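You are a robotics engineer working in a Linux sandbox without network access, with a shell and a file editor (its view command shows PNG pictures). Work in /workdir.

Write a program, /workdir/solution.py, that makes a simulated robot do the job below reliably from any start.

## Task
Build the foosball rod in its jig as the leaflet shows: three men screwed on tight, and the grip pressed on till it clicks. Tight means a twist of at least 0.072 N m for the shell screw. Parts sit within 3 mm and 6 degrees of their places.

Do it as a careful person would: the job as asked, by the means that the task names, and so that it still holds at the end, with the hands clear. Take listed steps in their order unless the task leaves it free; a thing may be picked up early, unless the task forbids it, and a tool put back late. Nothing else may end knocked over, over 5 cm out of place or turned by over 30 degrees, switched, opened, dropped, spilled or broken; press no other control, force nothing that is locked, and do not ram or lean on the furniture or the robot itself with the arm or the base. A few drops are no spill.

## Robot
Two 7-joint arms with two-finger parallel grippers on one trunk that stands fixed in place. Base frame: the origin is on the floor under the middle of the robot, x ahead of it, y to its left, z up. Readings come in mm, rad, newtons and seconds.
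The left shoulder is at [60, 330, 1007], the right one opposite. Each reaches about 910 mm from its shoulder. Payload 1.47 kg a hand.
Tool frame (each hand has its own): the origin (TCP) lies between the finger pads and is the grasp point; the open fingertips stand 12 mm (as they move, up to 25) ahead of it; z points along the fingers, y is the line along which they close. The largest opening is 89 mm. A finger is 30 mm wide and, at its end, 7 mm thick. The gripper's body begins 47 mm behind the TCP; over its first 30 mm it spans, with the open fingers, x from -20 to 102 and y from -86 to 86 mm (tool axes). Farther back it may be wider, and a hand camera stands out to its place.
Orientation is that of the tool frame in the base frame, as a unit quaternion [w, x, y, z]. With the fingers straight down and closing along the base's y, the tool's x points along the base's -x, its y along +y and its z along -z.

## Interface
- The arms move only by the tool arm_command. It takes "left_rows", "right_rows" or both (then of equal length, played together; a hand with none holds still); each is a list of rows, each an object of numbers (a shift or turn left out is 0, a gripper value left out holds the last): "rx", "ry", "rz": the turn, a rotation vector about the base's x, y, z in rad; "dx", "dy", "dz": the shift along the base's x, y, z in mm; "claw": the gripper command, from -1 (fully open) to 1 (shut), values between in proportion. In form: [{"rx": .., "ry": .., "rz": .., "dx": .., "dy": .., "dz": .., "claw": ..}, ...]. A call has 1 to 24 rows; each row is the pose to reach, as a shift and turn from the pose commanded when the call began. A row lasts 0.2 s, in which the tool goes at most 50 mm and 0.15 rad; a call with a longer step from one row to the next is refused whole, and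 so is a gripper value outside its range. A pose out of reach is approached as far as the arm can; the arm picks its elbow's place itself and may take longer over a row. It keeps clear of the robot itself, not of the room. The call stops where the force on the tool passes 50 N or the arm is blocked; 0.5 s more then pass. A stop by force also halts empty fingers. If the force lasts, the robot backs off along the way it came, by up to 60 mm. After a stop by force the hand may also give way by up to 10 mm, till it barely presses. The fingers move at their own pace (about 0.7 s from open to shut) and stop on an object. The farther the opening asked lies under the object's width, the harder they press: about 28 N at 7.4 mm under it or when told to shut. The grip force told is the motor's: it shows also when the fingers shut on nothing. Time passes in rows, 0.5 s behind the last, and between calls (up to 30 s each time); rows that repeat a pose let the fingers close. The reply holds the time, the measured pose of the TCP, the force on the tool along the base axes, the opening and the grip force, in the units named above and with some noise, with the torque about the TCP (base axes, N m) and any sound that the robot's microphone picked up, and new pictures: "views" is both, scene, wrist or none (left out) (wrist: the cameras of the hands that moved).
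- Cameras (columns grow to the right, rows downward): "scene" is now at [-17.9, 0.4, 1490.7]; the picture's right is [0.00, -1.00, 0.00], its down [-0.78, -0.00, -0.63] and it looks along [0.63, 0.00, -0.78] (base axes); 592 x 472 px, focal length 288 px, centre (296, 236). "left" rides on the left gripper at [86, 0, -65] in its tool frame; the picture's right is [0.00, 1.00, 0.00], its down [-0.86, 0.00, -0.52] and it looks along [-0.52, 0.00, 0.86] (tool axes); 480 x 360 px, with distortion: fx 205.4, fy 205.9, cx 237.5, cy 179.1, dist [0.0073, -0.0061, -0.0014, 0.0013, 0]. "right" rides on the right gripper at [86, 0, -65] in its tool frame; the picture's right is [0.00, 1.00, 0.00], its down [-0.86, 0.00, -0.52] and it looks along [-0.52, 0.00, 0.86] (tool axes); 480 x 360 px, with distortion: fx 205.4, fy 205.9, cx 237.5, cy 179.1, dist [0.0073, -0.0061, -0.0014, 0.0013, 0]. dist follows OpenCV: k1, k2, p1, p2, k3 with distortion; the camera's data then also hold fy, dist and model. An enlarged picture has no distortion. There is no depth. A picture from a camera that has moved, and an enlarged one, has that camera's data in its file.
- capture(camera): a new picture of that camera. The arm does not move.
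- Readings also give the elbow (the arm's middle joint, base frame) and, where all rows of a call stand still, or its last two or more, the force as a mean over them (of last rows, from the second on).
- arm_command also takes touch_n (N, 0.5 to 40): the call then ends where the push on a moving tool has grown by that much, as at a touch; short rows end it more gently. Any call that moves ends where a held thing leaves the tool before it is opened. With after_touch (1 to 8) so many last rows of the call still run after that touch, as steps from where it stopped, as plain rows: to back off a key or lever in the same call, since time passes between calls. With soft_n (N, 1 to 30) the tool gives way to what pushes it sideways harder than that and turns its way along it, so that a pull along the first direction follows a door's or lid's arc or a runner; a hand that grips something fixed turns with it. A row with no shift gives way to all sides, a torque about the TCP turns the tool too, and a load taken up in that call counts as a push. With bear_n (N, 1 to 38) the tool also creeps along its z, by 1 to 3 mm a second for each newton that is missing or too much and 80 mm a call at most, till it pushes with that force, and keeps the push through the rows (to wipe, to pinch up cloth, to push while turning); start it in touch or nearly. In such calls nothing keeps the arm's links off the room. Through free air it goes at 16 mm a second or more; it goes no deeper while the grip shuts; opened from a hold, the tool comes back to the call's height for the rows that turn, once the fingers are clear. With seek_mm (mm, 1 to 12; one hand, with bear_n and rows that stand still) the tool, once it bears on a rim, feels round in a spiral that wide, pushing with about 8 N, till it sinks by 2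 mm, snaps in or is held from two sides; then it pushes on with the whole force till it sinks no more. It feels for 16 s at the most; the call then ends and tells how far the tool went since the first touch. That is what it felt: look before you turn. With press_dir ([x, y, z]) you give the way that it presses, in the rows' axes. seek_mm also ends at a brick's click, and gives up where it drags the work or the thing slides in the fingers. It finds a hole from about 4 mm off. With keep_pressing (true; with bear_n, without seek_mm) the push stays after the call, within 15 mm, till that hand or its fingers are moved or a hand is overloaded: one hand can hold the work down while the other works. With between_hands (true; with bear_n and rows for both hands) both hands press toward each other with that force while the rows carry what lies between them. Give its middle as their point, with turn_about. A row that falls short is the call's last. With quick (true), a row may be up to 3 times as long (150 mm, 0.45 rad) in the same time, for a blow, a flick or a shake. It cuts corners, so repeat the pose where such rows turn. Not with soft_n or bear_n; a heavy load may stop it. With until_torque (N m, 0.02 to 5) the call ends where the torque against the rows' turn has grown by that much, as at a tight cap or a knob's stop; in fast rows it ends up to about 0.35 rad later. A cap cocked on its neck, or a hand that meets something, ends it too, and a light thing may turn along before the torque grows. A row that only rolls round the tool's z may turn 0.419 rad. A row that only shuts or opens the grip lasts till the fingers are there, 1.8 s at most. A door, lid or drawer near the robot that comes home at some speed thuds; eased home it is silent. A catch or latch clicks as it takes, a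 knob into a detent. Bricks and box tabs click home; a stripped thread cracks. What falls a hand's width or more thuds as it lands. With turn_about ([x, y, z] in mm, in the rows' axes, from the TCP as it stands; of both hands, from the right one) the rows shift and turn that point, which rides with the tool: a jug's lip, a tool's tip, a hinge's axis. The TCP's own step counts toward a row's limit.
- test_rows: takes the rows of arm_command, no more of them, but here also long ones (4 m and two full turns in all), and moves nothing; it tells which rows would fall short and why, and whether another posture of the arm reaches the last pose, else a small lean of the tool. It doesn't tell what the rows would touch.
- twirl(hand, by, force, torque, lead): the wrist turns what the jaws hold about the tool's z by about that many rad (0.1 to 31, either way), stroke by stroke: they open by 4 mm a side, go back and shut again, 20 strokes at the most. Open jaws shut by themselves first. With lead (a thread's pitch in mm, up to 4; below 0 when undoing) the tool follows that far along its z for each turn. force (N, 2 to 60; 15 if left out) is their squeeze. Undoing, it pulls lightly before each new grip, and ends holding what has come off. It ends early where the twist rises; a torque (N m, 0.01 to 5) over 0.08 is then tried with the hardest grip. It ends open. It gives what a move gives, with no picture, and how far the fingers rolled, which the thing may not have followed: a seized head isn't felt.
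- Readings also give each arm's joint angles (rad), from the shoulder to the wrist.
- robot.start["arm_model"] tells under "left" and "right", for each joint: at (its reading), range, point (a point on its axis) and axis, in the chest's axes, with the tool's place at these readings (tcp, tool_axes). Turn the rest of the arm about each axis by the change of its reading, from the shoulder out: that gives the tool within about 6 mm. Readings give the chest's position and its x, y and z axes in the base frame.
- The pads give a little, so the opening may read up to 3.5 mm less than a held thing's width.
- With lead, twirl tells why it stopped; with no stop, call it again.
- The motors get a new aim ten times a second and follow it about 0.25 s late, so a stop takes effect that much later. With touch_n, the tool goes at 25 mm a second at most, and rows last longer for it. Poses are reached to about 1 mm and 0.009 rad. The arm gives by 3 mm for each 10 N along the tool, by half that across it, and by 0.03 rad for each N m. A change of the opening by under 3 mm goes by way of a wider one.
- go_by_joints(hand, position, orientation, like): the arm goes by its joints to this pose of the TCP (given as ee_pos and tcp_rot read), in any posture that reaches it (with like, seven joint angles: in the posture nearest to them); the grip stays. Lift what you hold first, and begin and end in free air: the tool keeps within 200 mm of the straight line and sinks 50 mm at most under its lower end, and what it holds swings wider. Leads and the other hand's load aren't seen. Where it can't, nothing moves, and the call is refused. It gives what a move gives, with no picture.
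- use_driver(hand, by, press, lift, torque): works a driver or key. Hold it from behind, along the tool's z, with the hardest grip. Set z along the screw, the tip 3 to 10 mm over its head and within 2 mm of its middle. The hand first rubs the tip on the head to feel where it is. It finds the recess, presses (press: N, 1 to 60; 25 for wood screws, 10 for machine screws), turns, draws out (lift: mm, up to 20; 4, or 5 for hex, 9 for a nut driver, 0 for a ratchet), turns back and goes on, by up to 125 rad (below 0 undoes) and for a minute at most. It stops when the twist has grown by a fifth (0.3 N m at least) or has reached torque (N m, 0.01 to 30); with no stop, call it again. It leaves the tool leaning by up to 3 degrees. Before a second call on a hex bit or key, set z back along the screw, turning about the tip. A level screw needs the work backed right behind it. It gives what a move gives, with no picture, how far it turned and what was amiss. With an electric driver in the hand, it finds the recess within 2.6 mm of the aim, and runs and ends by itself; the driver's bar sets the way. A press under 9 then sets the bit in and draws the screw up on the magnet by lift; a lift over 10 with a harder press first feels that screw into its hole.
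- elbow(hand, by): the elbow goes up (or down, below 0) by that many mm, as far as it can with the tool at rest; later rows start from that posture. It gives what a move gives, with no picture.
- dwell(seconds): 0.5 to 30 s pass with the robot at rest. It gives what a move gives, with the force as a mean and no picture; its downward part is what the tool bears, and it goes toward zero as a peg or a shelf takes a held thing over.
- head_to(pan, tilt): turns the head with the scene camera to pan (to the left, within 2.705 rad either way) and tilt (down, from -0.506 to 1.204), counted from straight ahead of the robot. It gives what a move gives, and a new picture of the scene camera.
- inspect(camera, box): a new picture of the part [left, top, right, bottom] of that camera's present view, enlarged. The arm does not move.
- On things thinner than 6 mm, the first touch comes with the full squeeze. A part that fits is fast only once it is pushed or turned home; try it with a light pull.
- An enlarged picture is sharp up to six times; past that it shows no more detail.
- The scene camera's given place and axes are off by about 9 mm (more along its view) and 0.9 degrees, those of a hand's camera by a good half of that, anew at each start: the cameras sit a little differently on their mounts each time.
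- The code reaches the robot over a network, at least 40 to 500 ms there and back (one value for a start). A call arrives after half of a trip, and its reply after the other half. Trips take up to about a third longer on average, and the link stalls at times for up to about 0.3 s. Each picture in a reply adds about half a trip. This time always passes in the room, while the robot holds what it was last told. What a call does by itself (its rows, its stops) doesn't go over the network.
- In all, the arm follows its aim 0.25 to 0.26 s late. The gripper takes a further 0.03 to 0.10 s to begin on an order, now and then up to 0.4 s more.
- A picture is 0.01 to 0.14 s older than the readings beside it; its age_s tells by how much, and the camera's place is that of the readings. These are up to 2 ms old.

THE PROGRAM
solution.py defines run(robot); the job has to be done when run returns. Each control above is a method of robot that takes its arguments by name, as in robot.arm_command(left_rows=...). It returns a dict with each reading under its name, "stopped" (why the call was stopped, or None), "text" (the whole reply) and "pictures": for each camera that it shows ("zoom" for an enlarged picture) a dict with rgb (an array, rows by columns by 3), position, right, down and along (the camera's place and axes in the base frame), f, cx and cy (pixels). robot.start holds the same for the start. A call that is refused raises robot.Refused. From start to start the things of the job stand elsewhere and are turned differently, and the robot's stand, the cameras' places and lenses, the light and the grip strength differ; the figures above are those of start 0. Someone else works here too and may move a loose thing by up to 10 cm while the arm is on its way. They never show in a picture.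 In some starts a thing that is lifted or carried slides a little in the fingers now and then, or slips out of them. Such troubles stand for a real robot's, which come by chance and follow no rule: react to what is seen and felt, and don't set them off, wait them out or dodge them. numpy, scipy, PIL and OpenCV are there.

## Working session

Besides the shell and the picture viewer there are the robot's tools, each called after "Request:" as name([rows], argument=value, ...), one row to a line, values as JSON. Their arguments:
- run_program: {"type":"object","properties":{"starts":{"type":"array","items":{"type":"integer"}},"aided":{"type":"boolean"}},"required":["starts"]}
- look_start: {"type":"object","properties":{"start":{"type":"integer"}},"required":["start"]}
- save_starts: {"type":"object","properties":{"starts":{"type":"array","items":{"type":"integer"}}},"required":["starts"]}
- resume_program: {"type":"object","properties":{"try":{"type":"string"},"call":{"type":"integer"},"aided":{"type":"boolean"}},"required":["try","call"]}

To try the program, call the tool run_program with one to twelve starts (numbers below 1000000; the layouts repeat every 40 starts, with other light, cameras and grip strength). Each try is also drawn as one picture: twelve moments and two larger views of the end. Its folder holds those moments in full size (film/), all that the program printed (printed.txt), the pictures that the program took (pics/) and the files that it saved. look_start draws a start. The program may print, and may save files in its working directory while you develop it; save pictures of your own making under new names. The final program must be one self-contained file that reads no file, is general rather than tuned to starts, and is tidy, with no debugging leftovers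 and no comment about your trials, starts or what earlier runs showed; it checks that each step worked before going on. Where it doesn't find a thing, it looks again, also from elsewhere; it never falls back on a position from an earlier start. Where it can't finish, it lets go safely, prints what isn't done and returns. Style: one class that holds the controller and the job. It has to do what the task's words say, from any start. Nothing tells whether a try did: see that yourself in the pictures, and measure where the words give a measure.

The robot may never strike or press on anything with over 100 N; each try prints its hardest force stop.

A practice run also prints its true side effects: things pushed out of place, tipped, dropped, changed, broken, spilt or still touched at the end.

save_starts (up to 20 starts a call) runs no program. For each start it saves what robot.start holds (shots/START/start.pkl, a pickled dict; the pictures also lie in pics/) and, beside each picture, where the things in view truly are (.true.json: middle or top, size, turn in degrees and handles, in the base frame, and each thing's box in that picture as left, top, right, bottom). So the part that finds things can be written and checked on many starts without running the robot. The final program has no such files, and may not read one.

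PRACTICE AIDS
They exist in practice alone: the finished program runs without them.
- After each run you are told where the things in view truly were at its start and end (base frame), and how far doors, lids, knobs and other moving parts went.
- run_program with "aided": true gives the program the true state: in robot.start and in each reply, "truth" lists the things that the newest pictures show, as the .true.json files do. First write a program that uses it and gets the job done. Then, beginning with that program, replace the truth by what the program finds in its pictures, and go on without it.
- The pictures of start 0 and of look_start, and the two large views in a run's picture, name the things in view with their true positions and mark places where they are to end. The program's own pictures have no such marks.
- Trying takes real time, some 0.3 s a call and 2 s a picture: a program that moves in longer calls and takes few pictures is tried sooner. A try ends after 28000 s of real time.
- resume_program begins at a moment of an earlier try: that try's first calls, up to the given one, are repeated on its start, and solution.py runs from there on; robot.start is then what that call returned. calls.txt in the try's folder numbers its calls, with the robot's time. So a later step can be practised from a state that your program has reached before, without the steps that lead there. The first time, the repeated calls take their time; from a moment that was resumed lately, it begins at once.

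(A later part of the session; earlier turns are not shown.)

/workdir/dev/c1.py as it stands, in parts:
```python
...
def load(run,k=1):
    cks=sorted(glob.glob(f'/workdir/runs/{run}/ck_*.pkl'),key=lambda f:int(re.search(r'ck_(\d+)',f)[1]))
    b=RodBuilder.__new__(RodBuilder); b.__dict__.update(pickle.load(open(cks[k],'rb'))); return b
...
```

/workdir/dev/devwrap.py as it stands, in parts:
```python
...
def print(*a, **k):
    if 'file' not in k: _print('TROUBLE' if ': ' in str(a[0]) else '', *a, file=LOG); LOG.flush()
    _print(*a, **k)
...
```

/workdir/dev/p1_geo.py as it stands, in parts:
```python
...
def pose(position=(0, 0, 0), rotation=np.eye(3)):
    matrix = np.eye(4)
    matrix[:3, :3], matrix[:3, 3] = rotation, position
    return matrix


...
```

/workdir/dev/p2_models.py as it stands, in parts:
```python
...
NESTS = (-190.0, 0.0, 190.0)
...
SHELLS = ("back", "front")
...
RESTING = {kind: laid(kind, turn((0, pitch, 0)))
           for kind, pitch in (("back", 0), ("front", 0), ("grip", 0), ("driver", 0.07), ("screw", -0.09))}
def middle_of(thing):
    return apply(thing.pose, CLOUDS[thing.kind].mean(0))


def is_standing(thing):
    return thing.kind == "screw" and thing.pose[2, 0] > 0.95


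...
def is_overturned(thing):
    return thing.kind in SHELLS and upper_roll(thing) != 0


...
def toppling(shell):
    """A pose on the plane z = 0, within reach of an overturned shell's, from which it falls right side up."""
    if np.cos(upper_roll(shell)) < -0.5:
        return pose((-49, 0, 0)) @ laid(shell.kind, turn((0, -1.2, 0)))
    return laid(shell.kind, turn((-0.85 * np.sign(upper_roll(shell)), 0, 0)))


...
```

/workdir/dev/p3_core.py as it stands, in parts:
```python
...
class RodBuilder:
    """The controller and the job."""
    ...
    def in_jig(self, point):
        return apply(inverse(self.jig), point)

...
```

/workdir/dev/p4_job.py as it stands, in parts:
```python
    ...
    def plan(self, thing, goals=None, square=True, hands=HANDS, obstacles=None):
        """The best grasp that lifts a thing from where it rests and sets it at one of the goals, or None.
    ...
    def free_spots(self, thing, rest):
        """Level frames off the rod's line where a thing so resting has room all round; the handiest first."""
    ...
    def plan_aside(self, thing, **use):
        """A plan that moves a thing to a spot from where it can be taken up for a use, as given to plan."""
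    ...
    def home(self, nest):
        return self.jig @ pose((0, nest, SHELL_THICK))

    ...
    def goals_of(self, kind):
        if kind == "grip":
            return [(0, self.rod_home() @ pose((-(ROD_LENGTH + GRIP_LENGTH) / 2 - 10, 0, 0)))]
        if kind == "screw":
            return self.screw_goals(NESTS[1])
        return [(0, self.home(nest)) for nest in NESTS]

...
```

```bash
cd /workdir && sed -n 400,771p dev/p4_job.py
```

```text
        seen = self.refit(hand, kind, home, (2, 2, 2, 0.1, 0.1, 0.05), 8)
        error = inverse(home) @ seen.pose
        if (seen.share < 0.6 or np.abs(error[:2, 3]).max() > 3 or np.abs(turn_vector(error[:3, :3])).max() > 0.06
                or kind == "front" and self.feel_height(hand, apply(home, (-2, 0, SHELL_THICK)), 10) > 2.0):
            shell.pose = flat(seen.pose[:3, 3], yaw_of(seen.pose))
            self.set_aside([shell], goals=[(0, home)])
            raise Trouble(f"the {NAMES[kind]} did not lie flat in its place")
        shell.pose, shell.done = home, True

    # --------------------------------------------------------------------- rod

    def rod_home(self):
        return self.jig @ flat((0, STOP_FACE - ROD_LENGTH / 2, SHELL_THICK), np.pi / 2)

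    def goals_of(self, kind):
        if kind == "grip":
            return [(0, self.rod_home() @ pose((-(ROD_LENGTH + GRIP_LENGTH) / 2 - 10, 0, 0)))]
        if kind == "screw":
            return self.screw_goals(NESTS[1])
        return [(0, self.home(nest)) for nest in NESTS]

    def make_room(self):
        """Moves aside what the rod would cover or hem in."""
        rod = apply(self.rod_home(), CLOUDS["rod"])
        for thing in self.loose("front", "grip", "screw"):
            x, y, z = self.in_jig(apply(thing.pose, CLOUDS[thing.kind])).T
            distance = np.abs(x[np.abs(y) < ROD_LENGTH / 2 + 12]).min(initial=99)
            if distance < (32 if z.max() > 2 else 13) or distance < 40 and not self.plan(
                    thing, square=False, obstacles=np.vstack([self.obstacles(but=thing), rod])):
                self.set_aside([thing], goals=self.goals_of(thing.kind))

    def rod_grasp(self, hand, rod, roll):
        """Where along the rod a hand has most room: its poses where the rod lies and in the jig."""
        obstacles, options = self.obstacles(but=rod), []
        for along in np.arange(310, 391, 10) * SIDE[hand]:
            tools = [place @ pose((along, 0, 0), tool_axes((hand == "right") * np.pi, (-angle, 0, 0)))
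                     @ pose((0, 0, 8.5 - finger_reach(2 * ROD_RADIUS)))
                     for place, angle in ((rod.pose, roll), (self.rod_home(), 0))]
            room = min(self.clearance(tools[0], 34, obstacles), self.clearance(tools[1], 26, obstacles))
            if min(reach_margin(hand, tool) for tool in tools) > 15:
                options.append((min(room, 8) - abs(abs(along) - 340) / 100, tools))
        return max(options, key=lambda option: option[0], default=(None, None))[1]

    def lay_rod(self):
        self.make_room()
        rod, along = self.loose("rod")[0], self.jig[:3, 1]
        for roll in np.arange(0, 0.6, 0.06):
            grasps = {hand: self.rod_grasp(hand, rod, roll) for hand in HANDS}
            if all(grasps.values()):
                break
        else:
            raise Trouble("the rod is out of reach")
        starts, ends = ({hand: grasps[hand][i] for hand in HANDS} for i in (0, 1))

        def both(poses, shift):
            return {hand: shifted(poses[hand], shift) for hand in HANDS}

        for hand in HANDS:
            self.travel(hand, raised(hand, starts[hand], 50), 36, alone=False)
        seen = self.refit("left", "bumper", rod.pose, (8, 2, 0.5, 0.001, 0.001, 0.001), 16)
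        if seen.share < 0.5 or gap(seen.pose, rod.pose) > 5:
            raise Trouble("the rod is not where it was")
        self.go(both(starts, UP * 20), step=15, hold=1)
        for hand in HANDS:
            self.settle(hand, shifted(starts[hand], UP * 20), 1.0)
        self.move(starts, step=5, touch_n=5)
        if any(gap(self.tool(hand), starts[hand]) > 5 for hand in HANDS):
            raise Trouble("the fingers landed on something at the rod")
        for hand in HANDS:
            self.settle(hand, starts[hand], 0.7)
        self.set_opening(0, *HANDS)
        if any(abs(self.opening(hand) - 2 * ROD_RADIUS) > 3 for hand in HANDS):
            raise Trouble("the fingers did not get the rod")
        for hand in HANDS:
            self.held[hand] = Record(kind="rod", pose=rod.pose, in_hand=inverse(self.tool(hand)) @ rod.pose,
                                     gripped_width=self.opening(hand))
        self.go(both(starts, UP * 38), step=10)
        self.go(both(ends, UP * 28 - along * 8), step=15)
        self.go(both(ends, UP * 10 - along * 8), step=8, hold=1)
        if not self.move(both(ends, UP * 10 + along * 20), step=1.5, touch_n=4):
            raise Trouble("the rod does not meet the stop")
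        ends = {hand: shifted(ends[hand], along * (along @ (self.tool(hand) - ends[hand])[:3, 3] - 0.4)) for hand in HANDS}
        for hand in HANDS:
            self.settle(hand, shifted(ends[hand], UP * 8), 0.6)
        self.move(both(ends, -UP * 2), step=1.5, touch_n=5)
        self.held = dict.fromkeys(HANDS)
        self.set_opening(26, *HANDS)
        self.go({hand: shifted(self.tool(hand), UP * 50) for hand in HANDS}, step=15)
        seen = self.refit("left", "bumper", self.rod_home(), (8, 2, 2, 0.001, 0.001, 0.001), 8)
        if seen.share < 0.5 or gap(seen.pose, self.rod_home()) > 4:
            raise Trouble("the rod does not lie in the grooves against the stop")
        rod.pose, rod.done = self.rod_home(), True

    # ------------------------------------------------------------------ screws

    def screw_goals(self, nest):
        hole = apply(self.home(nest), HOLE)
        return [(0, pose(hole - UP * 8, turn(UP * angle) @ STANDING)) for angle in np.arange(12) * np.pi / 6]

    def locate_hole(self, hand, nest):
        """The top of a man's screw hole, as this hand's camera sees it."""
        seen = self.refit(hand, "front", shifted(self.home(nest), UP * 0.7), (1.5, 1.5, 0.05, 0.001, 0.001, 0.02), 6)
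        if seen.share < 0.5:
            raise Trouble("the man is not to be seen in his nest")
        return apply(seen.pose, HOLE)

    def stand_over(self, nest):
        """Takes the nearer hand over a man's screw hole; gives that hand and the hole."""
        hole = apply(self.home(nest), HOLE)
        tools = {hand: pose(hole + UP * finger_reach(17), tool_axes(outward(hand, hole))) for hand in HANDS}
        hand = max(HANDS, key=lambda hand: reach_margin(hand, tools[hand]))
        self.travel(hand, raised(hand, tools[hand], 35), 30)
        return hand, self.locate_hole(hand, nest)

    def insert_screw(self, nest):
        plan = self.fetch("screw", goals=self.screw_goals(nest))
        hand, screw = plan.hand, plan.thing
        for pecks in PECKS:
            self.carry(hand, shifted(plan.goal, UP * 16))
            self.look_in_hand(hand)
            if self.slide_in(hand, pose(self.locate_hole(hand, nest) - UP * 12, plan.goal[:3, :3]), -UP, 12.0, pecks):
                break
        else:
            raise Trouble("the screw does not go into its hole")
        self.let_go(hand)
        hand, hole = self.stand_over(nest)
        if not -6 < self.feel_height(hand, hole + UP * (SCREW_LENGTH - SHELL_THICK), 3) < 6:
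            raise Trouble("the screw does not stand in its hole")
        screw.done = True

    def run_down(self, nest):
        """Turns a screw down to the shell with the fingers."""
        hand, hole = self.stand_over(nest)
        hole[2] += self.feel_height(hand, hole, 3, opening=17)
        tool = pose(hole + UP * finger_reach(17), tool_axes(outward(hand, hole)))
        for index, (clear, by, lead) in enumerate([(5.0, 18.8, 0.6), (3.0, 18.8, 0.5)] + [(1.5, 9.0, 0.01)] * 5):
            self.go({hand: shifted(tool, UP * 16)}, opening=17, hold=2)
            self.go({hand: shifted(tool, UP * clear)}, step=4)
            self.settle(hand, shifted(tool, UP * clear), 0.6, axes=(0.7, 0.7, 1))
            firm = {"force": 60, "torque": 0.1} if index >= 2 else {}
            seated = self.call("twirl", hand=hand, by=by, lead=lead, **firm)["stopped"]
            self.nudge(hand, UP * 15)
            self.go({hand: shifted(tool, UP * 20)})
            if firm:
                proud = self.feel_height(hand, hole, 3) - HEAD_HEIGHT
                if proud < 0.7 and seated:
                    break
        if not -1.5 < proud < 1.2:
            raise Trouble("the screw's head has not come down on the shell")

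    def driver_tip(self, hand):
        return apply(self.held_pose(hand), DRIVER_TIP)

    def twist_felt(self, hand, head):
        """The torque that the screw puts up against the screwdriver; a high one is read several times."""
        values = []
        while True:
            arm = (head - self.tool(hand)[:3, 3]) / 1000
            values.append(self.readings[hand + "_ft_torque"][2] - np.cross(arm, self.force(hand))[2])
            if len(values) == 6 or abs(np.mean(values)) < 0.4 * TWIST:
                return np.mean(values)
            self.call("dwell", seconds=0.5)

    def turn_driver(self, hand, head, angle):
        """Circles clockwise round a screw while pressing the screwdriver into it."""
        angles = np.linspace(0, angle, int(abs(angle) / 0.04) + 2)[1:]
        self.call("arm_command", **{hand + "_rows": [make_row(pose(), flat((0, 0, 0), -a)) for a in angles]},
                  bear_n=10, press_dir=[0, 0, -1], keep_pressing=True,
                  turn_about=(head - self.tool(hand)[:3, 3]).tolist())
        self.check_load()

    def sweep(self, hand, head, last):
        """Turns the screw until the fingers point to an azimuth; tells whether it became tight on the way."""
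        twist = 0.0
        for _ in range(14):
            left = wrap(azimuth_of(self.tool(hand)) - last)
            if left < 0.08 or twist >= TWIST:
                break
            self.turn_driver(hand, head, min(left, 0.3 if twist < 0.7 * TWIST else 0.2))
            if np.linalg.norm(self.driver_tip(hand) - head) > 7 or np.hypot(*self.force(hand)[:2]) > 5:
                break
            twist = self.twist_felt(hand, head)
        if twist > 0.4 * TWIST:
            self.turn_driver(hand, head, -min(twist / WIND_UP, 0.2))
        return twist >= TWIST

    def set_driver(self, hand, nest, azimuth):
        """Sets the screwdriver's tip into the screw's recess, and gives that place."""
        driver, head = self.held[hand], apply(self.home(nest), HOLE) + UP * HEAD_HEIGHT
        for _ in range(3):
            self.circle(hand, apply(self.jig, (-55, nest + 70 * (-np.sign(nest) or SIDE[hand]), 42)), outward(hand, head))
            self.look_in_hand(hand)
            blade = self.refit(hand, "blade", self.held_pose(hand), (0.1, 0.3, 0.3, 0.001, 0.012, 0.012), 2.5)
            if blade.share > 0.6:
                driver.in_hand = inverse(self.tool(hand)) @ blade.pose
            self.circle(hand, head + UP * 12, azimuth)
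            head = self.locate_hole(hand, nest) + UP * HEAD_HEIGHT
            self.circle(hand, head + UP * 5, azimuth)
            self.settle(hand, driving_pose(driver.in_hand, head + UP * 4, azimuth), 0.5, apply(driver.in_hand, DRIVER_TIP))
            self.nudge(hand, -UP * 14, step=1, touch_n=3)
            early = self.driver_tip(hand)[2] - head[2]
            if abs(early) < 2.5:
                return head
            driver.in_hand = driver.in_hand @ pose((early * (1 if early > 0 else 0.5), 0, 0))
            self.nudge(hand, UP * 14)
        raise Trouble("the screwdriver's tip does not find the screw")

    def draw_driver(self, hand, head):
        """Takes the push off and lifts the tip out of the recess, rocking it where it sticks."""
        clear = self.driver_tip(hand)[2] + 4.5
        self.nudge(hand, UP * 16, step=2, touch_n=3)
        for _ in range(8):
            if self.driver_tip(hand)[2] > clear:
                return
            slack = np.clip(self.twist_felt(hand, head) / WIND_UP, -0.15, 0.15)
            rows = [make_row(pose(), flat(UP * 0.35 * i, slack * min(i / 3, 1) + 0.04 * np.sin(i * np.pi / 3)))
                    for i in range(1, 25)]
            self.call("arm_command", **{hand + "_rows": rows}, touch_n=3,
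                      turn_about=(head - self.tool(hand)[:3, 3]).tolist())
        raise Trouble("the screwdriver sticks in the screw")

    def hold_upright(self, hand, head, upright):
        """Swings the screwdriver between lying level and standing high over a screw."""
        heading = outward(hand, head)
        standing = driving_pose(self.held[hand].in_hand, head + UP * 65, heading)
        level = pose(standing[:3, 3] - turn(UP * heading)[:, 0] * 120, tool_axes(heading))
        if upright:
            self.travel(hand, level)
            self.swing_to(hand, standing, wrist_bend=-0.7)
        else:
            self.nudge(hand, UP * 25, step=8)
            self.circle(hand, head + UP * 45, heading)
            self.swing_to(hand, level)

    def circle(self, hand, tip, azimuth):
        """Brings the upright screwdriver's tip to a point, with the hand going round it."""
        start, first, in_hand = self.driver_tip(hand), azimuth_of(self.tool(hand)), self.held[hand].in_hand
        change = wrap(azimuth - first)
        count = min(int(max(abs(change) / 0.1, np.linalg.norm(tip - start) / 15)) + 3, 23)
        self.follow(hand, [driving_pose(in_hand, start + share * (tip - start), first + share * change)
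                           for share in np.r_[np.linspace(0, 1, count + 1)[1:], 1]])
        self.check_load()

    def tighten(self, nest):
        head = apply(self.home(nest), HOLE) + UP * HEAD_HEIGHT
        spans = {hand: driving_span(hand, head) for hand in HANDS}
        hands = [hand for hand in HANDS if spans[hand] > min(max(spans.values()), 1.0) - 0.07]
        plan = self.fetch("driver", hands=hands)
        hand, driver, heading = plan.hand, plan.thing, outward(plan.hand, head)
        self.hold_upright(hand, head, True)
        try:
            for _ in range(SWEEPS):
                head = self.set_driver(hand, nest, heading + spans[hand])
                tight = self.sweep(hand, head, heading - spans[hand])
                self.draw_driver(hand, head)
                if tight:
                    break
            else:
                raise Trouble("the screw does not get tight")
            self.locate_hole(hand, nest)
        finally:
            if self.held[hand]:
                self.hold_upright(hand, head, False)
        tool = self.driver_home @ inverse(driver.in_hand)
        reachable = within_reach(hand, tool) and self.clearance(tool, HANDLE_WIDTH + 8, self.obstacles()) > 0.5
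        self.put_down(hand, self.driver_home if reachable else driver.pose)

    def return_driver(self):
        if self.driver_home is not None:
            plan = self.fetch("driver", goals=[(0, self.driver_home)], square=False)
            self.put_down(plan.hand, plan.goal)

    # -------------------------------------------------------------------- grip

    def find_mouth(self, grip):
        """Looks at the grip's ends, and turns its frame so that x points to the open one."""
        contrasts = [0.1, 0.1]
        for index in (0, 1):
            end = flat((0, 0, 0), index * np.pi) @ pose((GRIP_LENGTH / 2, 0, 0))
            hand = self.view_from((grip.pose @ end)[:3, 3], (grip.pose @ end)[:3, 0], 190)
            if hand:
                view = self.look_closely(hand, grip)
                contrasts[index] = bore_contrast(view, grip.pose @ end)
        if contrasts[0] == contrasts[1]:
            raise Trouble("the grip's open end is not to be seen")
        grip.pose = grip.pose @ flat((0, 0, 0), np.argmax(contrasts) * np.pi)

    def press_grip(self):
        rod = self.rod_home()
        along, mouth = rod[:3, 0], (GRIP_LENGTH / 2, 0, 0)
        for grip in self.find("grip"):
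            self.find_mouth(grip)
        plan = self.fetch("grip", goals=self.goals_of("grip"))
        hand, grip = plan.hand, plan.thing
        for pecks in PECKS:
            self.carry(hand, plan.goal)
            self.look_in_hand(hand)
            if self.slide_in(hand, plan.goal @ pose((20, 0, 0)), along, 11.0, pecks, mouth):
                break
        else:
            raise Trouble("the grip does not go on the rod")
        self.heard = ""
        self.nudge(hand, along * (GRIP_DEPTH - 14), step=4, touch_n=8)
        for _ in range(8):
            if self.heard or -self.force(hand) @ along > 22:
                break
            self.nudge(hand, along * 3, step=1)
        depth = apply(inverse(rod), apply(self.held_pose(hand), mouth))[0] + ROD_LENGTH / 2
        self.nudge(hand, -along * max(-self.force(hand) @ along, 0) * 0.2)
        if not self.heard and not self.nudge(hand, -along * (depth + 15), step=4, touch_n=8):
            raise Trouble("the grip has not clicked home")
        self.let_go(hand)
        if depth < GRIP_DEPTH - 5:
            raise Trouble("the grip sticks part of the way")
        grip.done = True

    # --------------------------------------------------------------------- job

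    def prepare(self):
        self.park(*HANDS)
        self.locate_jig()
        for hand in HANDS:
            self.calibrate(hand)
        self.survey()

    def free_hands(self):
        """Puts back whatever the hands hold and lifts them clear."""
        for hand in HANDS:
            if self.held[hand]:
                self.put_down(hand, self.held[hand].pose)
            elif self.readings[hand + "_grasp_force"] > 5 and self.opening(hand) > 3:
                self.set_opening(self.opening(hand) + 8, hand)
                self.nudge(hand, UP * 45, step=10)

    def attempt(self, name, step):
        for tries in range(ATTEMPTS):
            try:
                if tries:
                    self.free_hands()
                    if self.jig is not None:
                        self.survey()
                step()
                return True
            except (Trouble, self.robot.Refused) as trouble:
                print(f"{name}: {trouble}")
        return False

    def steps(self):
        right, middle, left = ((name, nest) for name, nest in zip(("right", "middle", "left"), NESTS))
        yield "finding the jig", self.prepare
        for name, nest in (left, middle, right):
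            yield f"the {name} back shell", partial(self.seat_shell, "back", nest)
        yield "the rod", self.lay_rod
        for name, nest in (right, middle, left):
            yield f"the {name} front shell", partial(self.seat_shell, "front", nest)
        for name, nest in (middle, left, right):
            yield f"inserting the {name} screw", partial(self.insert_screw, nest)
            yield f"running down the {name} screw", partial(self.run_down, nest)
            yield f"tightening the {name} screw", partial(self.tighten, nest)
        yield "putting the screwdriver back", self.return_driver
        yield "the grip", self.press_grip

    def run(self):
        steps = list(self.steps())
        while steps and self.attempt(*steps[0]):
            steps.pop(0)
        try:
            self.free_hands()
            self.park(*HANDS)
        except (Trouble, self.robot.Refused) as trouble:
            print(f"clearing the hands: {trouble}")
        print("Not done: " + "; ".join(name for name, _ in steps) if steps else "The rod is built.")
```

```bash
cd /workdir && cat dev/devwrap.py dev/slips.py dev/x16.py dev/xfull.py dev/d7.py dev/d1.py dev/d0.py dev/c1.py; ls dev runs | head -150
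```

```text
# ---- development only
import pickle, sys, time, traceback, json
np.set_printoptions(suppress=True, precision=2, linewidth=200)
def note(*a):
    print(*a, file=LOG); LOG.flush()
class Spy:
    def __init__(s, robot, n=0):
        s.r, s.n, s.start, s.Refused = robot, n, robot.start, robot.Refused
    def __getattr__(s, name):
        f = getattr(s.r, name)
        def g(**k):
            try:
                o = f(**k)
            except s.Refused as e:
                note('   REFUSED', name, e); raise
            s.n += 1
            hs = [h for h in HANDS if (h + '_rows' in k or k.get('hand') == h) and h + '_ee_pos' in o]
            opts = {a: b for a, b in k.items() if 'rows' not in a}
            t = ' '.join(f"{h[0]}x{len(k.get(h+'_rows',[]))} {np.round(o[h+'_ee_pos'],1).tolist()} F{o[h+'_contact_force']} T{o[h+'_ft_torque']} w{o[h+'_gripper_width']} g{o[h+'_grasp_force']}" + (f" q{np.round(o[h+'_joint angles'],2).tolist()}" if len(k.get(h+'_rows',[]))>5 else '') for h in hs)
            extra = [l for l in o['text'].split('\n') if not l.startswith(('left_', 'right_', 'time:', 'chest', 'head pan', 'stopped', 'left joints allow', 'right joints allow')) and l != o.get('stopped')] if name not in ('inspect', 'capture', 'head_to') else ''
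            note(f"   #{s.n} t{o.get('time',0):.0f} {name.replace('arm_command','')} {opts or ''} {t}", 'STOP:' + o['stopped'].replace('the force on the tool changed by as much as was asked','touch')[:160] if o.get('stopped') else '', ' | '.join(extra)[:400])
            return o
        return g
def checkpoint(b, tag=''):
    d = {k: v for k, v in b.__dict__.items() if k not in ('robot','steps')}
    d['readings'] = {k: v for k, v in d['readings'].items() if k != 'pictures'}
    pickle.dump(d, open(f'ck_{b.robot.n}.pkl', 'wb')); note('CHECKPOINT', b.robot.n, tag)
def make_builder(robot, resume=None):
    global LOG
    LOG = open('log.txt', 'w')
    if resume:
        import glob
        b = RodBuilder.__new__(RodBuilder)
        b.__dict__.update(pickle.load(open(glob.glob(f'/workdir/runs/{resume[0]}*/ck_{resume[1]}.pkl')[0], 'rb')))
        b.robot = Spy(robot, resume[1]); b.readings.update(robot.start)
        return b
    return RodBuilder(Spy(robot))
def debug_fit(view, kind, guess, place, share, b):
    im = view.rgb.copy(); pts, n = outline(view, MODELS[kind], place)
    for p in project(view, apply(place, pts)): cv2.circle(im, tuple(np.round(p*16).astype(int)), 10, (0,255,0), -1, cv2.LINE_AA, 4)
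    cv2.imwrite(f'fit_{b.robot.n:04d}.jpg', im[..., ::-1])
    pickle.dump((view, kind, guess, place, b.jig), open(f'fit_{b.robot.n:04d}.pkl', 'wb'))
    d = inverse(guess) @ place
    note(f'FIT {kind} {share:.2f} moved', d[:3,3], np.round(turn_vector(d[:3,:3])*1000).astype(int), 'in jig', np.round(b.in_jig(place[:3,3]),1))
def spy_on(name, after=None, before=None):
    f = getattr(RodBuilder, name)
    def g(b, *a, **k):
        if before: before(b, *a, **k)
        o = f(b, *a, **k)
        if after: after(b, o, *a, **k)
        return o
    setattr(RodBuilder, name, g)
spy_on('refit', lambda b, o, hand, kind, guess, *a, **k: debug_fit(o.view, kind, guess, o.pose, o.share, b))
spy_on('slide_in', lambda b, o, hand, place, way, *a, **k: note('SLID short', round(way @ (place - b.held_pose(hand))[:3,3], 2), b.in_jig(b.held_pose(hand)[:3,3])))
spy_on('tuck_in', lambda b, o, hand, home: note('TUCKED', apply(inverse(home), b.held_pose(hand)[:3,3])))
spy_on('find_mouth', lambda b, o, grip: note('MOUTH toward', b.jig[:3,:3].T @ grip.pose[:3,0]))
spy_on('draw_driver', lambda b, o, hand, head: note('DRAWN'))
spy_on('feel_height', lambda b, o, *a, **k: note('HEIGHT', round(o, 2)))
spy_on('twist_felt', lambda b, o, hand, head: note('TWIST', round(o, 3), 'tip', b.in_jig(apply(b.held_pose(hand), DRIVER_TIP)), 'az', round(np.arctan2(b.tool(hand)[1,2], b.tool(hand)[0,2]), 2)))
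spy_on('survey', lambda b, o: note('SURVEY', [(t.kind, *np.round(b.in_jig(middle_of(t))[:2]).astype(int).tolist(), round(float(t.share), 2)) for t in b.things if not t.done and hasattr(t, 'share')], len(b.clutter)))
spy_on('calibrate', lambda b, o, hand: note('CAL', b.jig[:3,3], round(yaw_of(b.jig), 4), b.mount_error[hand]*[1,1,1,1000,1000,1000]))
spy_on('pick', before=lambda b, p: note('PICK', p.thing.kind, p.hand, round(p.cost, 1), 'at', np.round(b.in_jig(middle_of(p.thing))), 'to', np.round(b.in_jig(p.goal[:3,3]))))
spy_on('attempt', before=lambda b, name, step: (checkpoint(b, f'== {name} (real {time.time()-T0:.0f} s)')))
T0 = time.time()
_print = print
def print(*a, **k):
    if 'file' not in k: _print('TROUBLE' if ': ' in str(a[0]) else '', *a, file=LOG); LOG.flush()
    _print(*a, **k)
def run_from(robot, resume=None, first=None, last=None):
    b = make_builder(robot, resume)
    if first or last:
        steps = list(b.steps()); names = [n for n, _ in steps]
        steps = steps[names.index(first) if first else 0:names.index(last)+1 if last else None]
        b.steps = lambda: steps
    try:
        b.run()
    except Exception:
        print(traceback.format_exc())
    return b
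def shot(b, hand, head, tag):
    v=b.look(hand,head+corners(*[(-12,12)]*3)); c=np.round(project(v,head)).astype(int)
    o=np.clip(c-(60,75),0,(360,240)); im=cv2.resize(v.rgb[o[1]:o[1]+120,o[0]:o[0]+120],None,fx=2,fy=2,interpolation=cv2.INTER_CUBIC)
    tip=apply(b.held_pose(hand),DRIVER_TIP)
    for p,c in ((tip,(0,255,0)),(head,(0,255,255))):
        q=(project(v,p)-o+.5)*2-.5; cv2.circle(im,tuple(np.round(q).astype(int)),2,c,-1)
    cv2.imwrite(f'shot_{b.robot.n:04d}.png',im[...,::-1])
    tr=[(x['centre'],x['yaw']) for x in b.readings.get('truth',[]) if 'shell screw' in x['name'] and np.linalg.norm((x['centre']-head)[:2])<6]
    note(tag,'tip-head',tip-head,tr)
spy_on('set_driver', lambda b, o, hand, nest, az: shot(b, hand, o, 'SET'))
spy_on('sweep', lambda b, o, hand, head, az: shot(b, hand, head, 'SWEPT'))
_bc = bore_contrast
def bore_contrast(view, end):
    c = _bc(view, end); note('BORE', round(c, 2), end[:3,0], round(unit(view.position-end[:3,3])@end[:3,0], 2)); return c

# ---- slip harness
TRUE = {'back': 'back shell', 'front': 'front shell', 'screw': 'shell screw', 'grip': 'rod grip', 'driver': 'screwdriver'}
class Slippy(Spy):
    due = None; dropped = None; truth = {}
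    def __getattr__(s, name):
        g = Spy.__getattr__(s, name)
        def h(**k):
            if s.due and name == 'arm_command' and s.due[0] + '_rows' in k and s.b.held[s.due[0]]:
                hand, left = s.due; rows = k[hand + '_rows']; thing = s.b.held[hand]
                if left < len(rows) and len(rows) < 20 and len(k) == 1:
                    i = max(int(left), 0); rows += [dict(rows[-1]) for _ in range(max(i + 4 - len(rows), 0))]
                    for j, r in enumerate(rows):
                        if j >= i: r['claw'] = 1 - 2 * (thing.gripped_width + 5) / 89 if j < i + 2 else 1.0
                    s.due = None
                    s.dropped = (thing.kind, s.b.held_pose(hand)[:3, 3] + [rows[i].get(a, 0) for a in ('dx', 'dy', 'dz')])
                    note('DROP', thing.kind, 'from', s.b.in_jig(s.dropped[1]).round())
                    g(**k); k = {hand + '_rows': [{'claw': 1.0}]}
                else: s.due = (hand, left - len(rows) - 3)
            o = g(**k)
            if name == 'inspect' and 'truth' in o: s.seen += o['truth']
            return o
        return h
def with_slips(b, chance, most, seed=0):
    s = b.robot = Slippy(b.robot.r, b.robot.n); s.b = b; s.seen = []; s.count = 0
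    s.rng = np.random.default_rng(int(abs(b.readings['left_ee_pos'][0]) * 10 + abs(b.cameras['scene']['position'][0]) * 100) + seed)
    def after_pick(b, o, plan):
        s.due = None
        if s.count < most and s.rng.random() < chance.get(plan.thing.kind, 0):
            s.due = (plan.hand, s.rng.uniform(0, 18)); s.count += 1
    def after_survey(b, o):
        if s.dropped:
            kind, at = s.dropped; s.dropped = None
            tr = [t for t in s.seen if TRUE[kind] in t['name']]
            t = min(tr, key=lambda t: np.linalg.norm((t['centre'] - at)[:2]), default=None)
            c = np.array(t['centre']) if t else at
            mine = min(b.loose(kind), key=lambda m: np.linalg.norm(middle_of(m) - c), default=None)
            note('LANDED', kind, t and (b.in_jig(c).round(), t['yaw'], t['tilt']), 'mine', mine and (b.in_jig(middle_of(mine)).round(), round(np.degrees(yaw_of(mine.pose))), round(mine.share, 2)))
            v = b.look('scene', c + corners(*[(-40, 40)] * 3)); im = v.rgb.copy()
            if mine:
                for p in project(v, apply(mine.pose, outline(v, MODELS[kind], mine.pose)[0])): cv2.circle(im, tuple(np.round(p).astype(int)), 0, (0, 255, 0), -1)
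            q = np.clip(np.round(project(v, c)).astype(int) - (130, 110), 0, (592 - 260, 472 - 220))
            cv2.imwrite(f'drop_{s.n:04d}.png', im[q[1]:q[1] + 220, q[0]:q[0] + 260, ::-1])
            pickle.dump((VIEWS, s.seen, b.jig, [t for t in b.things if t.done]), open(f'drop_{s.n:04d}.pkl', 'wb'))
    def before_attempt(b, *a): s.count = 0
    def keep(b, o): VIEWS[:] = o
    spy_on('table_views', keep)
    spy_on('pick', after_pick); spy_on('survey', after_survey, lambda b: s.seen.clear()); spy_on('attempt', before=before_attempt)
VIEWS = []
def run_steps(b, keep):
    steps = [s for s in b.steps() if keep(s[0])]
    b.steps = lambda: steps
    try: b.run()
    except Exception: print(traceback.format_exc())

# ---- slip harness
TRUE = {'back': 'back shell', 'front': 'front shell', 'screw': 'shell screw', 'grip': 'rod grip', 'driver': 'screwdriver'}
class Slippy(Spy):
    due = None; dropped = None; truth = {}
    def __getattr__(s, name):
        g = Spy.__getattr__(s, name)
        def h(**k):
            if s.due and name == 'arm_command' and s.due[0] + '_rows' in k and s.b.held[s.due[0]]:
                hand, left = s.due; rows = k[hand + '_rows']; thing = s.b.held[hand]
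                if left < len(rows) and len(rows) < 20 and len(k) == 1:
                    i = max(int(left), 0); rows += [dict(rows[-1]) for _ in range(max(i + 4 - len(rows), 0))]
                    for j, r in enumerate(rows):
                        if j >= i: r['claw'] = 1 - 2 * (thing.gripped_width + 5) / 89 if j < i + 2 else 1.0
                    s.due = None
                    s.dropped = (thing.kind, s.b.held_pose(hand)[:3, 3] + [rows[i].get(a, 0) for a in ('dx', 'dy', 'dz')])
                    note('DROP', thing.kind, 'from', s.b.in_jig(s.dropped[1]).round())
                    g(**k); k = {hand + '_rows': [{'claw': 1.0}]}
                else: s.due = (hand, left - len(rows) - 3)
            o = g(**k)
            if name == 'inspect' and 'truth' in o: s.seen += o['truth']
            return o
        return h
def with_slips(b, chance, most, seed=0):
    s = b.robot = Slippy(b.robot.r, b.robot.n); s.b = b; s.seen = []; s.count = 0
    s.rng = np.random.default_rng(int(abs(b.readings['left_ee_pos'][0]) * 10 + abs(b.cameras['scene']['position'][0]) * 100) + seed)
    def after_pick(b, o, plan):
        s.due = None
        if s.count < most and s.rng.random() < chance.get(plan.thing.kind, 0):
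            s.due = (plan.hand, s.rng.uniform(0, 18)); s.count += 1
    def after_survey(b, o):
        if s.dropped:
            kind, at = s.dropped; s.dropped = None
            tr = [t for t in s.seen if TRUE[kind] in t['name']]
            t = min(tr, key=lambda t: np.linalg.norm((t['centre'] - at)[:2]), default=None)
            c = np.array(t['centre']) if t else at
            mine = min(b.loose(kind), key=lambda m: np.linalg.norm(middle_of(m) - c), default=None)
            note('LANDED', kind, t and (b.in_jig(c).round(), t['yaw'], t['tilt']), 'mine', mine and (b.in_jig(middle_of(mine)).round(), round(np.degrees(yaw_of(mine.pose))), round(mine.share, 2)))
            v = b.look('scene', c + corners(*[(-40, 40)] * 3)); im = v.rgb.copy()
            if mine:
                for p in project(v, apply(mine.pose, outline(v, MODELS[kind], mine.pose)[0])): cv2.circle(im, tuple(np.round(p).astype(int)), 0, (0, 255, 0), -1)
            q = np.clip(np.round(project(v, c)).astype(int) - (130, 110), 0, (592 - 260, 472 - 220))
            cv2.imwrite(f'drop_{s.n:04d}.png', im[q[1]:q[1] + 220, q[0]:q[0] + 260, ::-1])
            pickle.dump((VIEWS, s.seen, b.jig, [t for t in b.things if t.done]), open(f'drop_{s.n:04d}.pkl', 'wb'))
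    def before_attempt(b, *a): s.count = 0
    def keep(b, o): VIEWS[:] = o
    spy_on('table_views', keep)
    spy_on('pick', after_pick); spy_on('survey', after_survey, lambda b: s.seen.clear()); spy_on('attempt', before=before_attempt)
VIEWS = []
def run_steps(b, keep):
    steps = [s for s in b.steps() if keep(s[0])]
    b.steps = lambda: steps
    try: b.run()
    except Exception: print(traceback.format_exc())
ATTEMPTS = 4
def run(robot):
    b = make_builder(robot)
    with_slips(b, {'back': 0.7, 'front': 0.7, 'screw': 0.7}, 1)
    run_steps(b, lambda n: not any(w in n for w in ('running', 'tighten', 'grip')))
ATTEMPTS, SWEEPS = 3, 4
def run(robot):
    run_from(robot)
from d1 import *
import time,os
CEN={'screw':(13,0,0),'grip':(0,0,0),'front':(-16.7,0,6.2),'back':(-16.7,0,-3.2)}
def cases():
    FIT={}; out=[]
    for d in data(['screw','front','back','grip']):
        c=np.array(d.true['centre']); b=builder(d); others=[]
        for t in d.others:
            if getattr(t,'used',0):
                k=min(FIT,key=lambda k:np.linalg.norm(np.array(k)-t.pose[:3,3]))
                t=FIT[k] if np.linalg.norm(np.array(k)-t.pose[:3,3])<1 else t
            others.append(t)
        b.things=others; b.leaflet=[]
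        f,s=search_pose(d.close,d.kind,c+(5,3,-4),b.support,b.known_bodies()); FIT[tuple(c)]=f
        print(d.tag,d.kind[0],round(s,2),round(f.share,2),np.round(apply(f.pose,CEN[d.kind])-c,1),d.true['tilt'],np.round(np.degrees(np.arccos(f.pose[2,0 if d.kind=='screw' else 2]))))
        b.things=others+[f]; b.clutter=d.clutter[(np.linalg.norm((d.clutter-c)[:,:2],axis=1)>70)|(d.clutter[:,2]>c[2]+60)]
        out.append((d.tag,b.__dict__))
    pickle.dump(out,open('cases.pkl','wb'))
if __name__=='__main__': cases()
from d0 import *
def builder(d):
    b=RodBuilder.__new__(RodBuilder); b.jig=d.jig; b.held=dict.fromkeys(HANDS); b.clutter=d.clutter; b.failed_grasps=[]
    b.things=[t for t in d.others if t.done or t.kind=='rod']
    return b
def crop(views,c,r,pts=(),text='',size=(200,160)):
    v=max(views,key=lambda v:-abs(project(v,c)[0]-v.rgb.shape[1]/2)); s=size[0]/(2*r*pixels_per_mm(v,c)); q=project(v,c)
    M=np.array([[s,0,size[0]/2-s*q[0]],[0,s,size[1]/2-s*q[1]]]); im=cv2.warpAffine(v.rgb,M,size,flags=cv2.INTER_CUBIC)
    for p in (project(v,pts) if len(pts) else []): cv2.circle(im,tuple(np.round((M@[*p,1])*16).astype(int)),8,(0,255,0),-1,cv2.LINE_AA,4)
    cv2.putText(im,text,(2,12),0,0.4,(255,255,0),1); return im
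if __name__=='__main__':
    ims=[]
    for d in data(['screw']):
        b=builder(d); table=shifted(b.jig,-UP*PLATE_THICK); c=np.array(d.true['centre'])
        leaflet=find_leaflet(d.scene,table)
        b.recognise(d.scene,table@pose((*np.mean(TABLE,1),0)),np.ptp(TABLE,axis=1)/2,[] if leaflet is None else [apply(leaflet,LEAFLET)])
        S=b.loose('screw'); m=min(S,key=lambda s:np.linalg.norm(apply(s.pose,(13,0,0))-c),default=None)
        e=np.linalg.norm(apply(m.pose,(13,0,0))-c) if m else 999
        ims.append(crop(d.scene,c,30,apply(m.pose,[(0,0,0),(26,0,0)]) if m else (),f"{d.tag} e{e:.0f} n{len(S)} s{m.share if m else 0:.2f}"))
    sheet(ims,8)
from c1 import *
def data(kinds):
    out=[]
    for f in sorted(glob.glob('/workdir/runs/0*/data_*.pkl')):
        d=Record(**pickle.load(open(f,'rb')))
        if d.kind in kinds: d.tag=re.sub(r'.*/0(\d+)_start(\d+)/data_0(\d+).pkl',r'\2.\3',f); out.append(d)
    return out
def sheet(ims,cols,name='m.png'):
    ims=list(ims)
    while len(ims)%cols: ims.append(ims[0]*0)
    cv2.imwrite('/workdir/dev/'+name,np.vstack([np.hstack(ims[i:i+cols]) for i in range(0,len(ims),cols)])[...,::-1])
def tile(v,text,pts=(),size=(240,180),col=(0,255,0)):
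    im=cv2.resize(v.rgb,size,interpolation=cv2.INTER_AREA); s=size[0]/v.rgb.shape[1]
    for p in (project(v,pts) if len(pts) else []): cv2.circle(im,tuple(np.round(((p+.5)*s-.5)*16).astype(int)),6,col,-1,cv2.LINE_AA,4)
    cv2.putText(im,text,(2,12),0,0.4,(255,255,0),1); return im
if __name__=='__main__':
    D=data(sys.argv[1].split(','))
    sheet([tile(d.close[-1],f"{d.tag} {d.kind[0]} t{d.true['tilt']} z{int(d.true['centre'][2]-758)}") for d in D if d.close],7); print(len(D),[len(d.close) for d in D])
import pickle,glob,re,sys
src=''.join(open(f'/workdir/dev/{p}.py').read() for p in ('p1_geo','p2_models','p3_core','p4_job'))
exec(src)
np.set_printoptions(suppress=True,precision=2,linewidth=200)
def load(run,k=1):
    cks=sorted(glob.glob(f'/workdir/runs/{run}/ck_*.pkl'),key=lambda f:int(re.search(r'ck_(\d+)',f)[1]))
    b=RodBuilder.__new__(RodBuilder); b.__dict__.update(pickle.load(open(cks[k],'rb'))); return b
if __name__=='__main__':
  for s in (0,1,3,5,6,7,8,9):
    b=load(f'031_start{s}')
    print('start',s,b.jig[:3,3],round(yaw_of(b.jig)*1000,1))
    for cam in HANDS:
        r=[(project(make_view(p,b.mount_error[c]),apply(b.jig,LABELS[i]))-px)/pixels_per_mm(make_view(p),apply(b.jig,LABELS[i])) for c,p,i,px in b.sightings if c==cam]
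        print('  ',cam,b.mount_error[cam]*[1,1,1,1e3,1e3,1e3],'n',len(r),'res mm',np.linalg.norm(r,axis=1))
dev:
a1.py
a2.py
a3.py
a4.py
a5.py
a6.py
a7.py
a8.py
bak
base.py
c1.py
cal26.pkl
cases.pkl
d0.py
d1.py
d2.py
d3.py
d4.py
d5.py
d6.py
d7.py
devwrap.py
e1.py
e2.py
e3.py
e4.py
e5.py
e6.py
e7.py
ed.py
f1.py
f2.py
f3.py
fx_00.png
fx_01.png
fx_02.png
fx_03.png
fx_04.png
fx_05.png
fx_06.png
fx_07.png
fx_08.png
fx_09.png
fx_10.png
fx_11.png
fx_12.png
fx_13.png
fx_14.png
fx_15.png
geo.py
k2.py
k3.py
kin.py
lay.py
lg.py
m.png
m1.png
mk.sh
mkfinal.sh
mont.py
n1.py
n2.py
o1.py
o2.py
o3.py
o4.py
o5.py
off.py
p1_geo.py
p2_models.py
p3_core.py
p4_job.py
pk.py
r1.py
s1.py
s10.py
s11.py
s12.py
s2.py
s3.py
s4.py
s5.py
s6.py
s7.py
s8.py
s9.py
slips.py
t1.py
t2.py
t3.py
tw.py
x1.py
x10.py
x11.py
x12.py
x13.py
x14.py
x15.py
x16.py
x17.py
x2.py
x3.py
x4.py
x5.py
x6.py
x7.py
x8.py
x9.py
xfull.py

runs:
003_start0
004_start0
005_start26
006_start26
007_start26
008_start0
008_start1
008_start2
008_start3
008_start4
008_start5
008_start6
008_start7
008_start8
008_start9
009_start2
010_start2
011_start2
012_start2
013_start2
014_start2
015_start2
016_start2
017_start2
018_start2
019_start2
020_start2
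021_start2
022_start2
023_start2
023_start40
023_start41
023_start43
023_start44
023_start45
023_start46
023_start47
023_start48
```

```bash
cd /workdir/dev && cat > d8.py <<'EOF'
from d1 import *
import time
out=[]
for tag,d in pickle.load(open('cases.pkl','rb')):
    b=RodBuilder.__new__(RodBuilder); b.__dict__.update(d); t=b.things[-1]
    if len(sys.argv)>1 and tag not in sys.argv[1:] and t.kind not in sys.argv[1:]: continue
    t0=time.time()
    def goals():
        if t.kind in SHELLS:
            free=[n for n in NESTS if not any(o.done and o.kind==t.kind and abs(b.in_jig(o.pose[:3,3])[1]-n)<20 for o in b.things)]
            return [(0,b.home(free[-1] if t.kind=='back' else free[0]))]
        return b.goals_of(t.kind)
    if is_overturned(t):
        spots=islice(b.free_spots(t,RESTING[t.kind]),60)
        use=dict(square=False,goals=[(i/40,s@toppling(t)) for i,s in enumerate(spots)])
    else: use=dict(goals=goals())
    p=b.plan(t,**use); how='direct'
    if not p: p=b.plan_aside(t,**use); how='aside'
    if not p: how='LIFTABLE' if b.plan(t,square=False) else 'STUCK'
    print(tag,t.kind,'OVER' if is_overturned(t) else 'stand' if is_standing(t) else '',np.round(b.in_jig(middle_of(t))),'tilt',round(np.degrees(np.arccos(t.pose[2,2]))),how,p and round(p.cost,1),f'{time.time()-t0:.1f}s',flush=True)
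EOF
python3 d8.py
```

```text
40.150 back  [  -3. -181.   10.] tilt 10 direct 0.6 0.0s
40.177 front  [-41.   1.  18.] tilt 1 direct 0.3 0.0s
40.209 screw stand [-49. 157.  17.] tilt 90 direct 0.1 0.7s
40.240 front  [ 24. -63.  11.] tilt 9 direct 1.0 0.0s
40.271 grip  [-152.   25.   -2.] tilt 8 direct 1.2 0.1s
40.318 screw  [ 38. 260. -10.] tilt 24 STUCK None 0.1s
41.123 front  [ -86. -223.    5.] tilt 1 direct 0.4 0.0s
41.154 screw  [-115.   87.  -14.] tilt 5 STUCK None 0.4s
41.186 front  [  27. -183.    9.] tilt 1 direct 0.4 0.0s
41.215 grip  [-49.  11.  15.] tilt 2 direct 2.5 0.2s
41.245 front  [-141.  159.    1.] tilt 0 direct 0.2 0.0s
41.278 screw  [-157.  268.  -14.] tilt 5 direct 4.1 0.0s
42.136 back  [-59. 286.  -4.] tilt 9 aside 2.0 5.3s
42.166 front  [ -3. -21.  17.] tilt 13 direct 0.8 0.0s
42.199 screw  [  43. -216.    4.] tilt 5 direct 5.1 0.1s
42.227 front  [-135. -223.    2.] tilt 15 direct 0.6 0.0s
42.258 grip  [ -77. -188.   17.] tilt 4 aside 1.3 2.7s
42.283 front  [  37. -341.  -13.] tilt 0 LIFTABLE None 13.5s
42.315 screw stand [-135.   48.   -1.] tilt 90 direct 0.0 0.9s
42.347 screw stand [-103.  -75.   -1.] tilt 90 direct 1.9 19.3s
43.224 screw stand [-87. 128.  17.] tilt 90 direct 0.0 1.0s
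43.255 screw  [ -34. -154.    4.] tilt 5 STUCK None 0.6s
43.287 front  [  79. -291.  -13.] tilt 0 aside 0.9 1.3s
43.319 screw stand [ 23. 271.  17.] tilt 90 direct 1.1 4.8s
43.347 front  [52. 54.  7.] tilt 21 direct 0.9 0.0s
43.394 grip  [  17. -316.   29.] tilt 38 aside 0.9 1.6s
44.202 screw stand [  4. -34.  17.] tilt 90 direct 1.0 10.9s
44.234 screw stand [-47. 314.  -1.] tilt 90 direct 0.0 0.7s
44.264 front OVER [-159.   48.   -2.] tilt 90 direct 0.4 1.9s
44.293 screw stand [ -3. 168.  21.] tilt 90 direct 0.0 0.9s
44.323 front  [ -80. -215.    9.] tilt 15 direct 2.3 0.0s
45.139 back  [ -75. -135.    7.] tilt 1 direct 0.7 0.0s
45.168 front  [  60. -304.  -13.] tilt 0 aside 1.0 1.8s
45.200 screw  [ 49. 223.   4.] tilt 5 aside 4.8 2.2s
45.231 front  [-100.   82.    4.] tilt 5 direct 1.6 0.0s
45.261 grip  [-150.  -29.    1.] tilt 18 direct 1.9 0.4s
45.306 screw stand [-84. 322.  -1.] tilt 90 direct 0.0 0.6s
45.337 screw  [-77. 162.   4.] tilt 5 direct 4.2 0.0s
46.265 screw  [-63. 217.   4.] tilt 5 direct 4.2 0.0s
46.297 screw stand [-130.   52.   -1.] tilt 90 direct 0.0 1.1s
46.328 front  [-22.  52.  25.] tilt 1 direct 1.8 0.0s
46.357 screw  [  39. -151.    4.] tilt 5 aside 6.5 1.3s
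46.387 front  [-109. -261.   -1.] tilt 22 aside 2.6 1.2s
46.419 grip  [ -32. -262.   11.] tilt 16 direct 2.1 0.3s
47.247 screw  [-80. -56.   4.] tilt 23 STUCK None 0.2s
47.275 screw  [-30. 144.   4.] tilt 5 aside 6.4 1.1s
47.307 front OVER [-104. -295.  -11.] tilt 179 direct 1.9 16.7s
47.340 screw stand [ 15. 313.  17.] tilt 90 direct 2.7 7.6s
47.369 front  [-151.   50.   -4.] tilt 9 direct 0.7 0.0s
47.416 grip  [  68. -294.    7.] tilt 10 direct 0.9 0.0s
48.134 back  [  8. 186.  24.] tilt 18 direct 1.6 0.0s
48.162 front  [ -12. -261.    1.] tilt 12 direct 2.2 0.0s
48.192 screw  [30. 56.  4.] tilt 5 aside 5.0 2.0s
48.219 front OVER [-120. -245.  -11.] tilt 179 aside 3.7 393.1s
48.249 grip  [-145. -105.   10.] tilt 13 direct 1.1 0.1s
48.278 front  [-99. 102.   5.] tilt 8 direct 0.9 0.0s
48.312 screw  [-138.  246.  -14.] tilt 5 aside 4.2 0.4s
48.344 screw  [ -55. -167.    4.] tilt 5 direct 6.4 0.0s
49.131 back  [-57. 140.  13.] tilt 12 direct 1.0 0.0s
49.160 front  [  23. -278.  -13.] tilt 1 aside 2.2 5.0s
49.189 screw  [-58. -11.  13.] tilt 49 direct 2.9 0.2s
49.220 front  [-144.  183.    2.] tilt 4 direct 0.9 0.0s
49.248 grip  [-28. 238.  16.] tilt 1 direct 2.4 0.3s
49.276 front  [ -42. -355.  -13.] tilt 0 direct 0.2 0.0s
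49.306 screw stand [ 78. -45.  -1.] tilt 90 direct 1.6 11.8s
52.209 screw stand [ 43. 280.  -1.] tilt 90 direct 1.0 5.1s
52.240 screw  [34. 62.  4.] tilt 5 aside 6.4 1.2s
52.269 front  [-121.  201.   -2.] tilt 15 direct 4.3 0.0s
Still running in the background as job /tmp/bash_jobs.1000/47e778b73e86 (pid 7889).
```

```bash
tail -n 5 /tmp/bash_jobs.1000/47e778b73e86/stdout; cat /tmp/bash_jobs.1000/47e778b73e86/rc 2>/dev/null; ps aux | grep d8.py | head -3
```

```text
49.306 screw stand [ 78. -45.  -1.] tilt 90 direct 1.6 11.8s
52.209 screw stand [ 43. 280.  -1.] tilt 90 direct 1.0 5.1s
52.240 screw  [34. 62.  4.] tilt 5 aside 6.4 1.2s
52.269 front  [-121.  201.   -2.] tilt 15 direct 4.3 0.0s
52.298 front OVER [-181. -146.   -3.] tilt 47 STUCK None 68.7s
0
agent     7915  0.0  0.0   4320  2688 ?        S    22:13   0:00 grep d8.py
```

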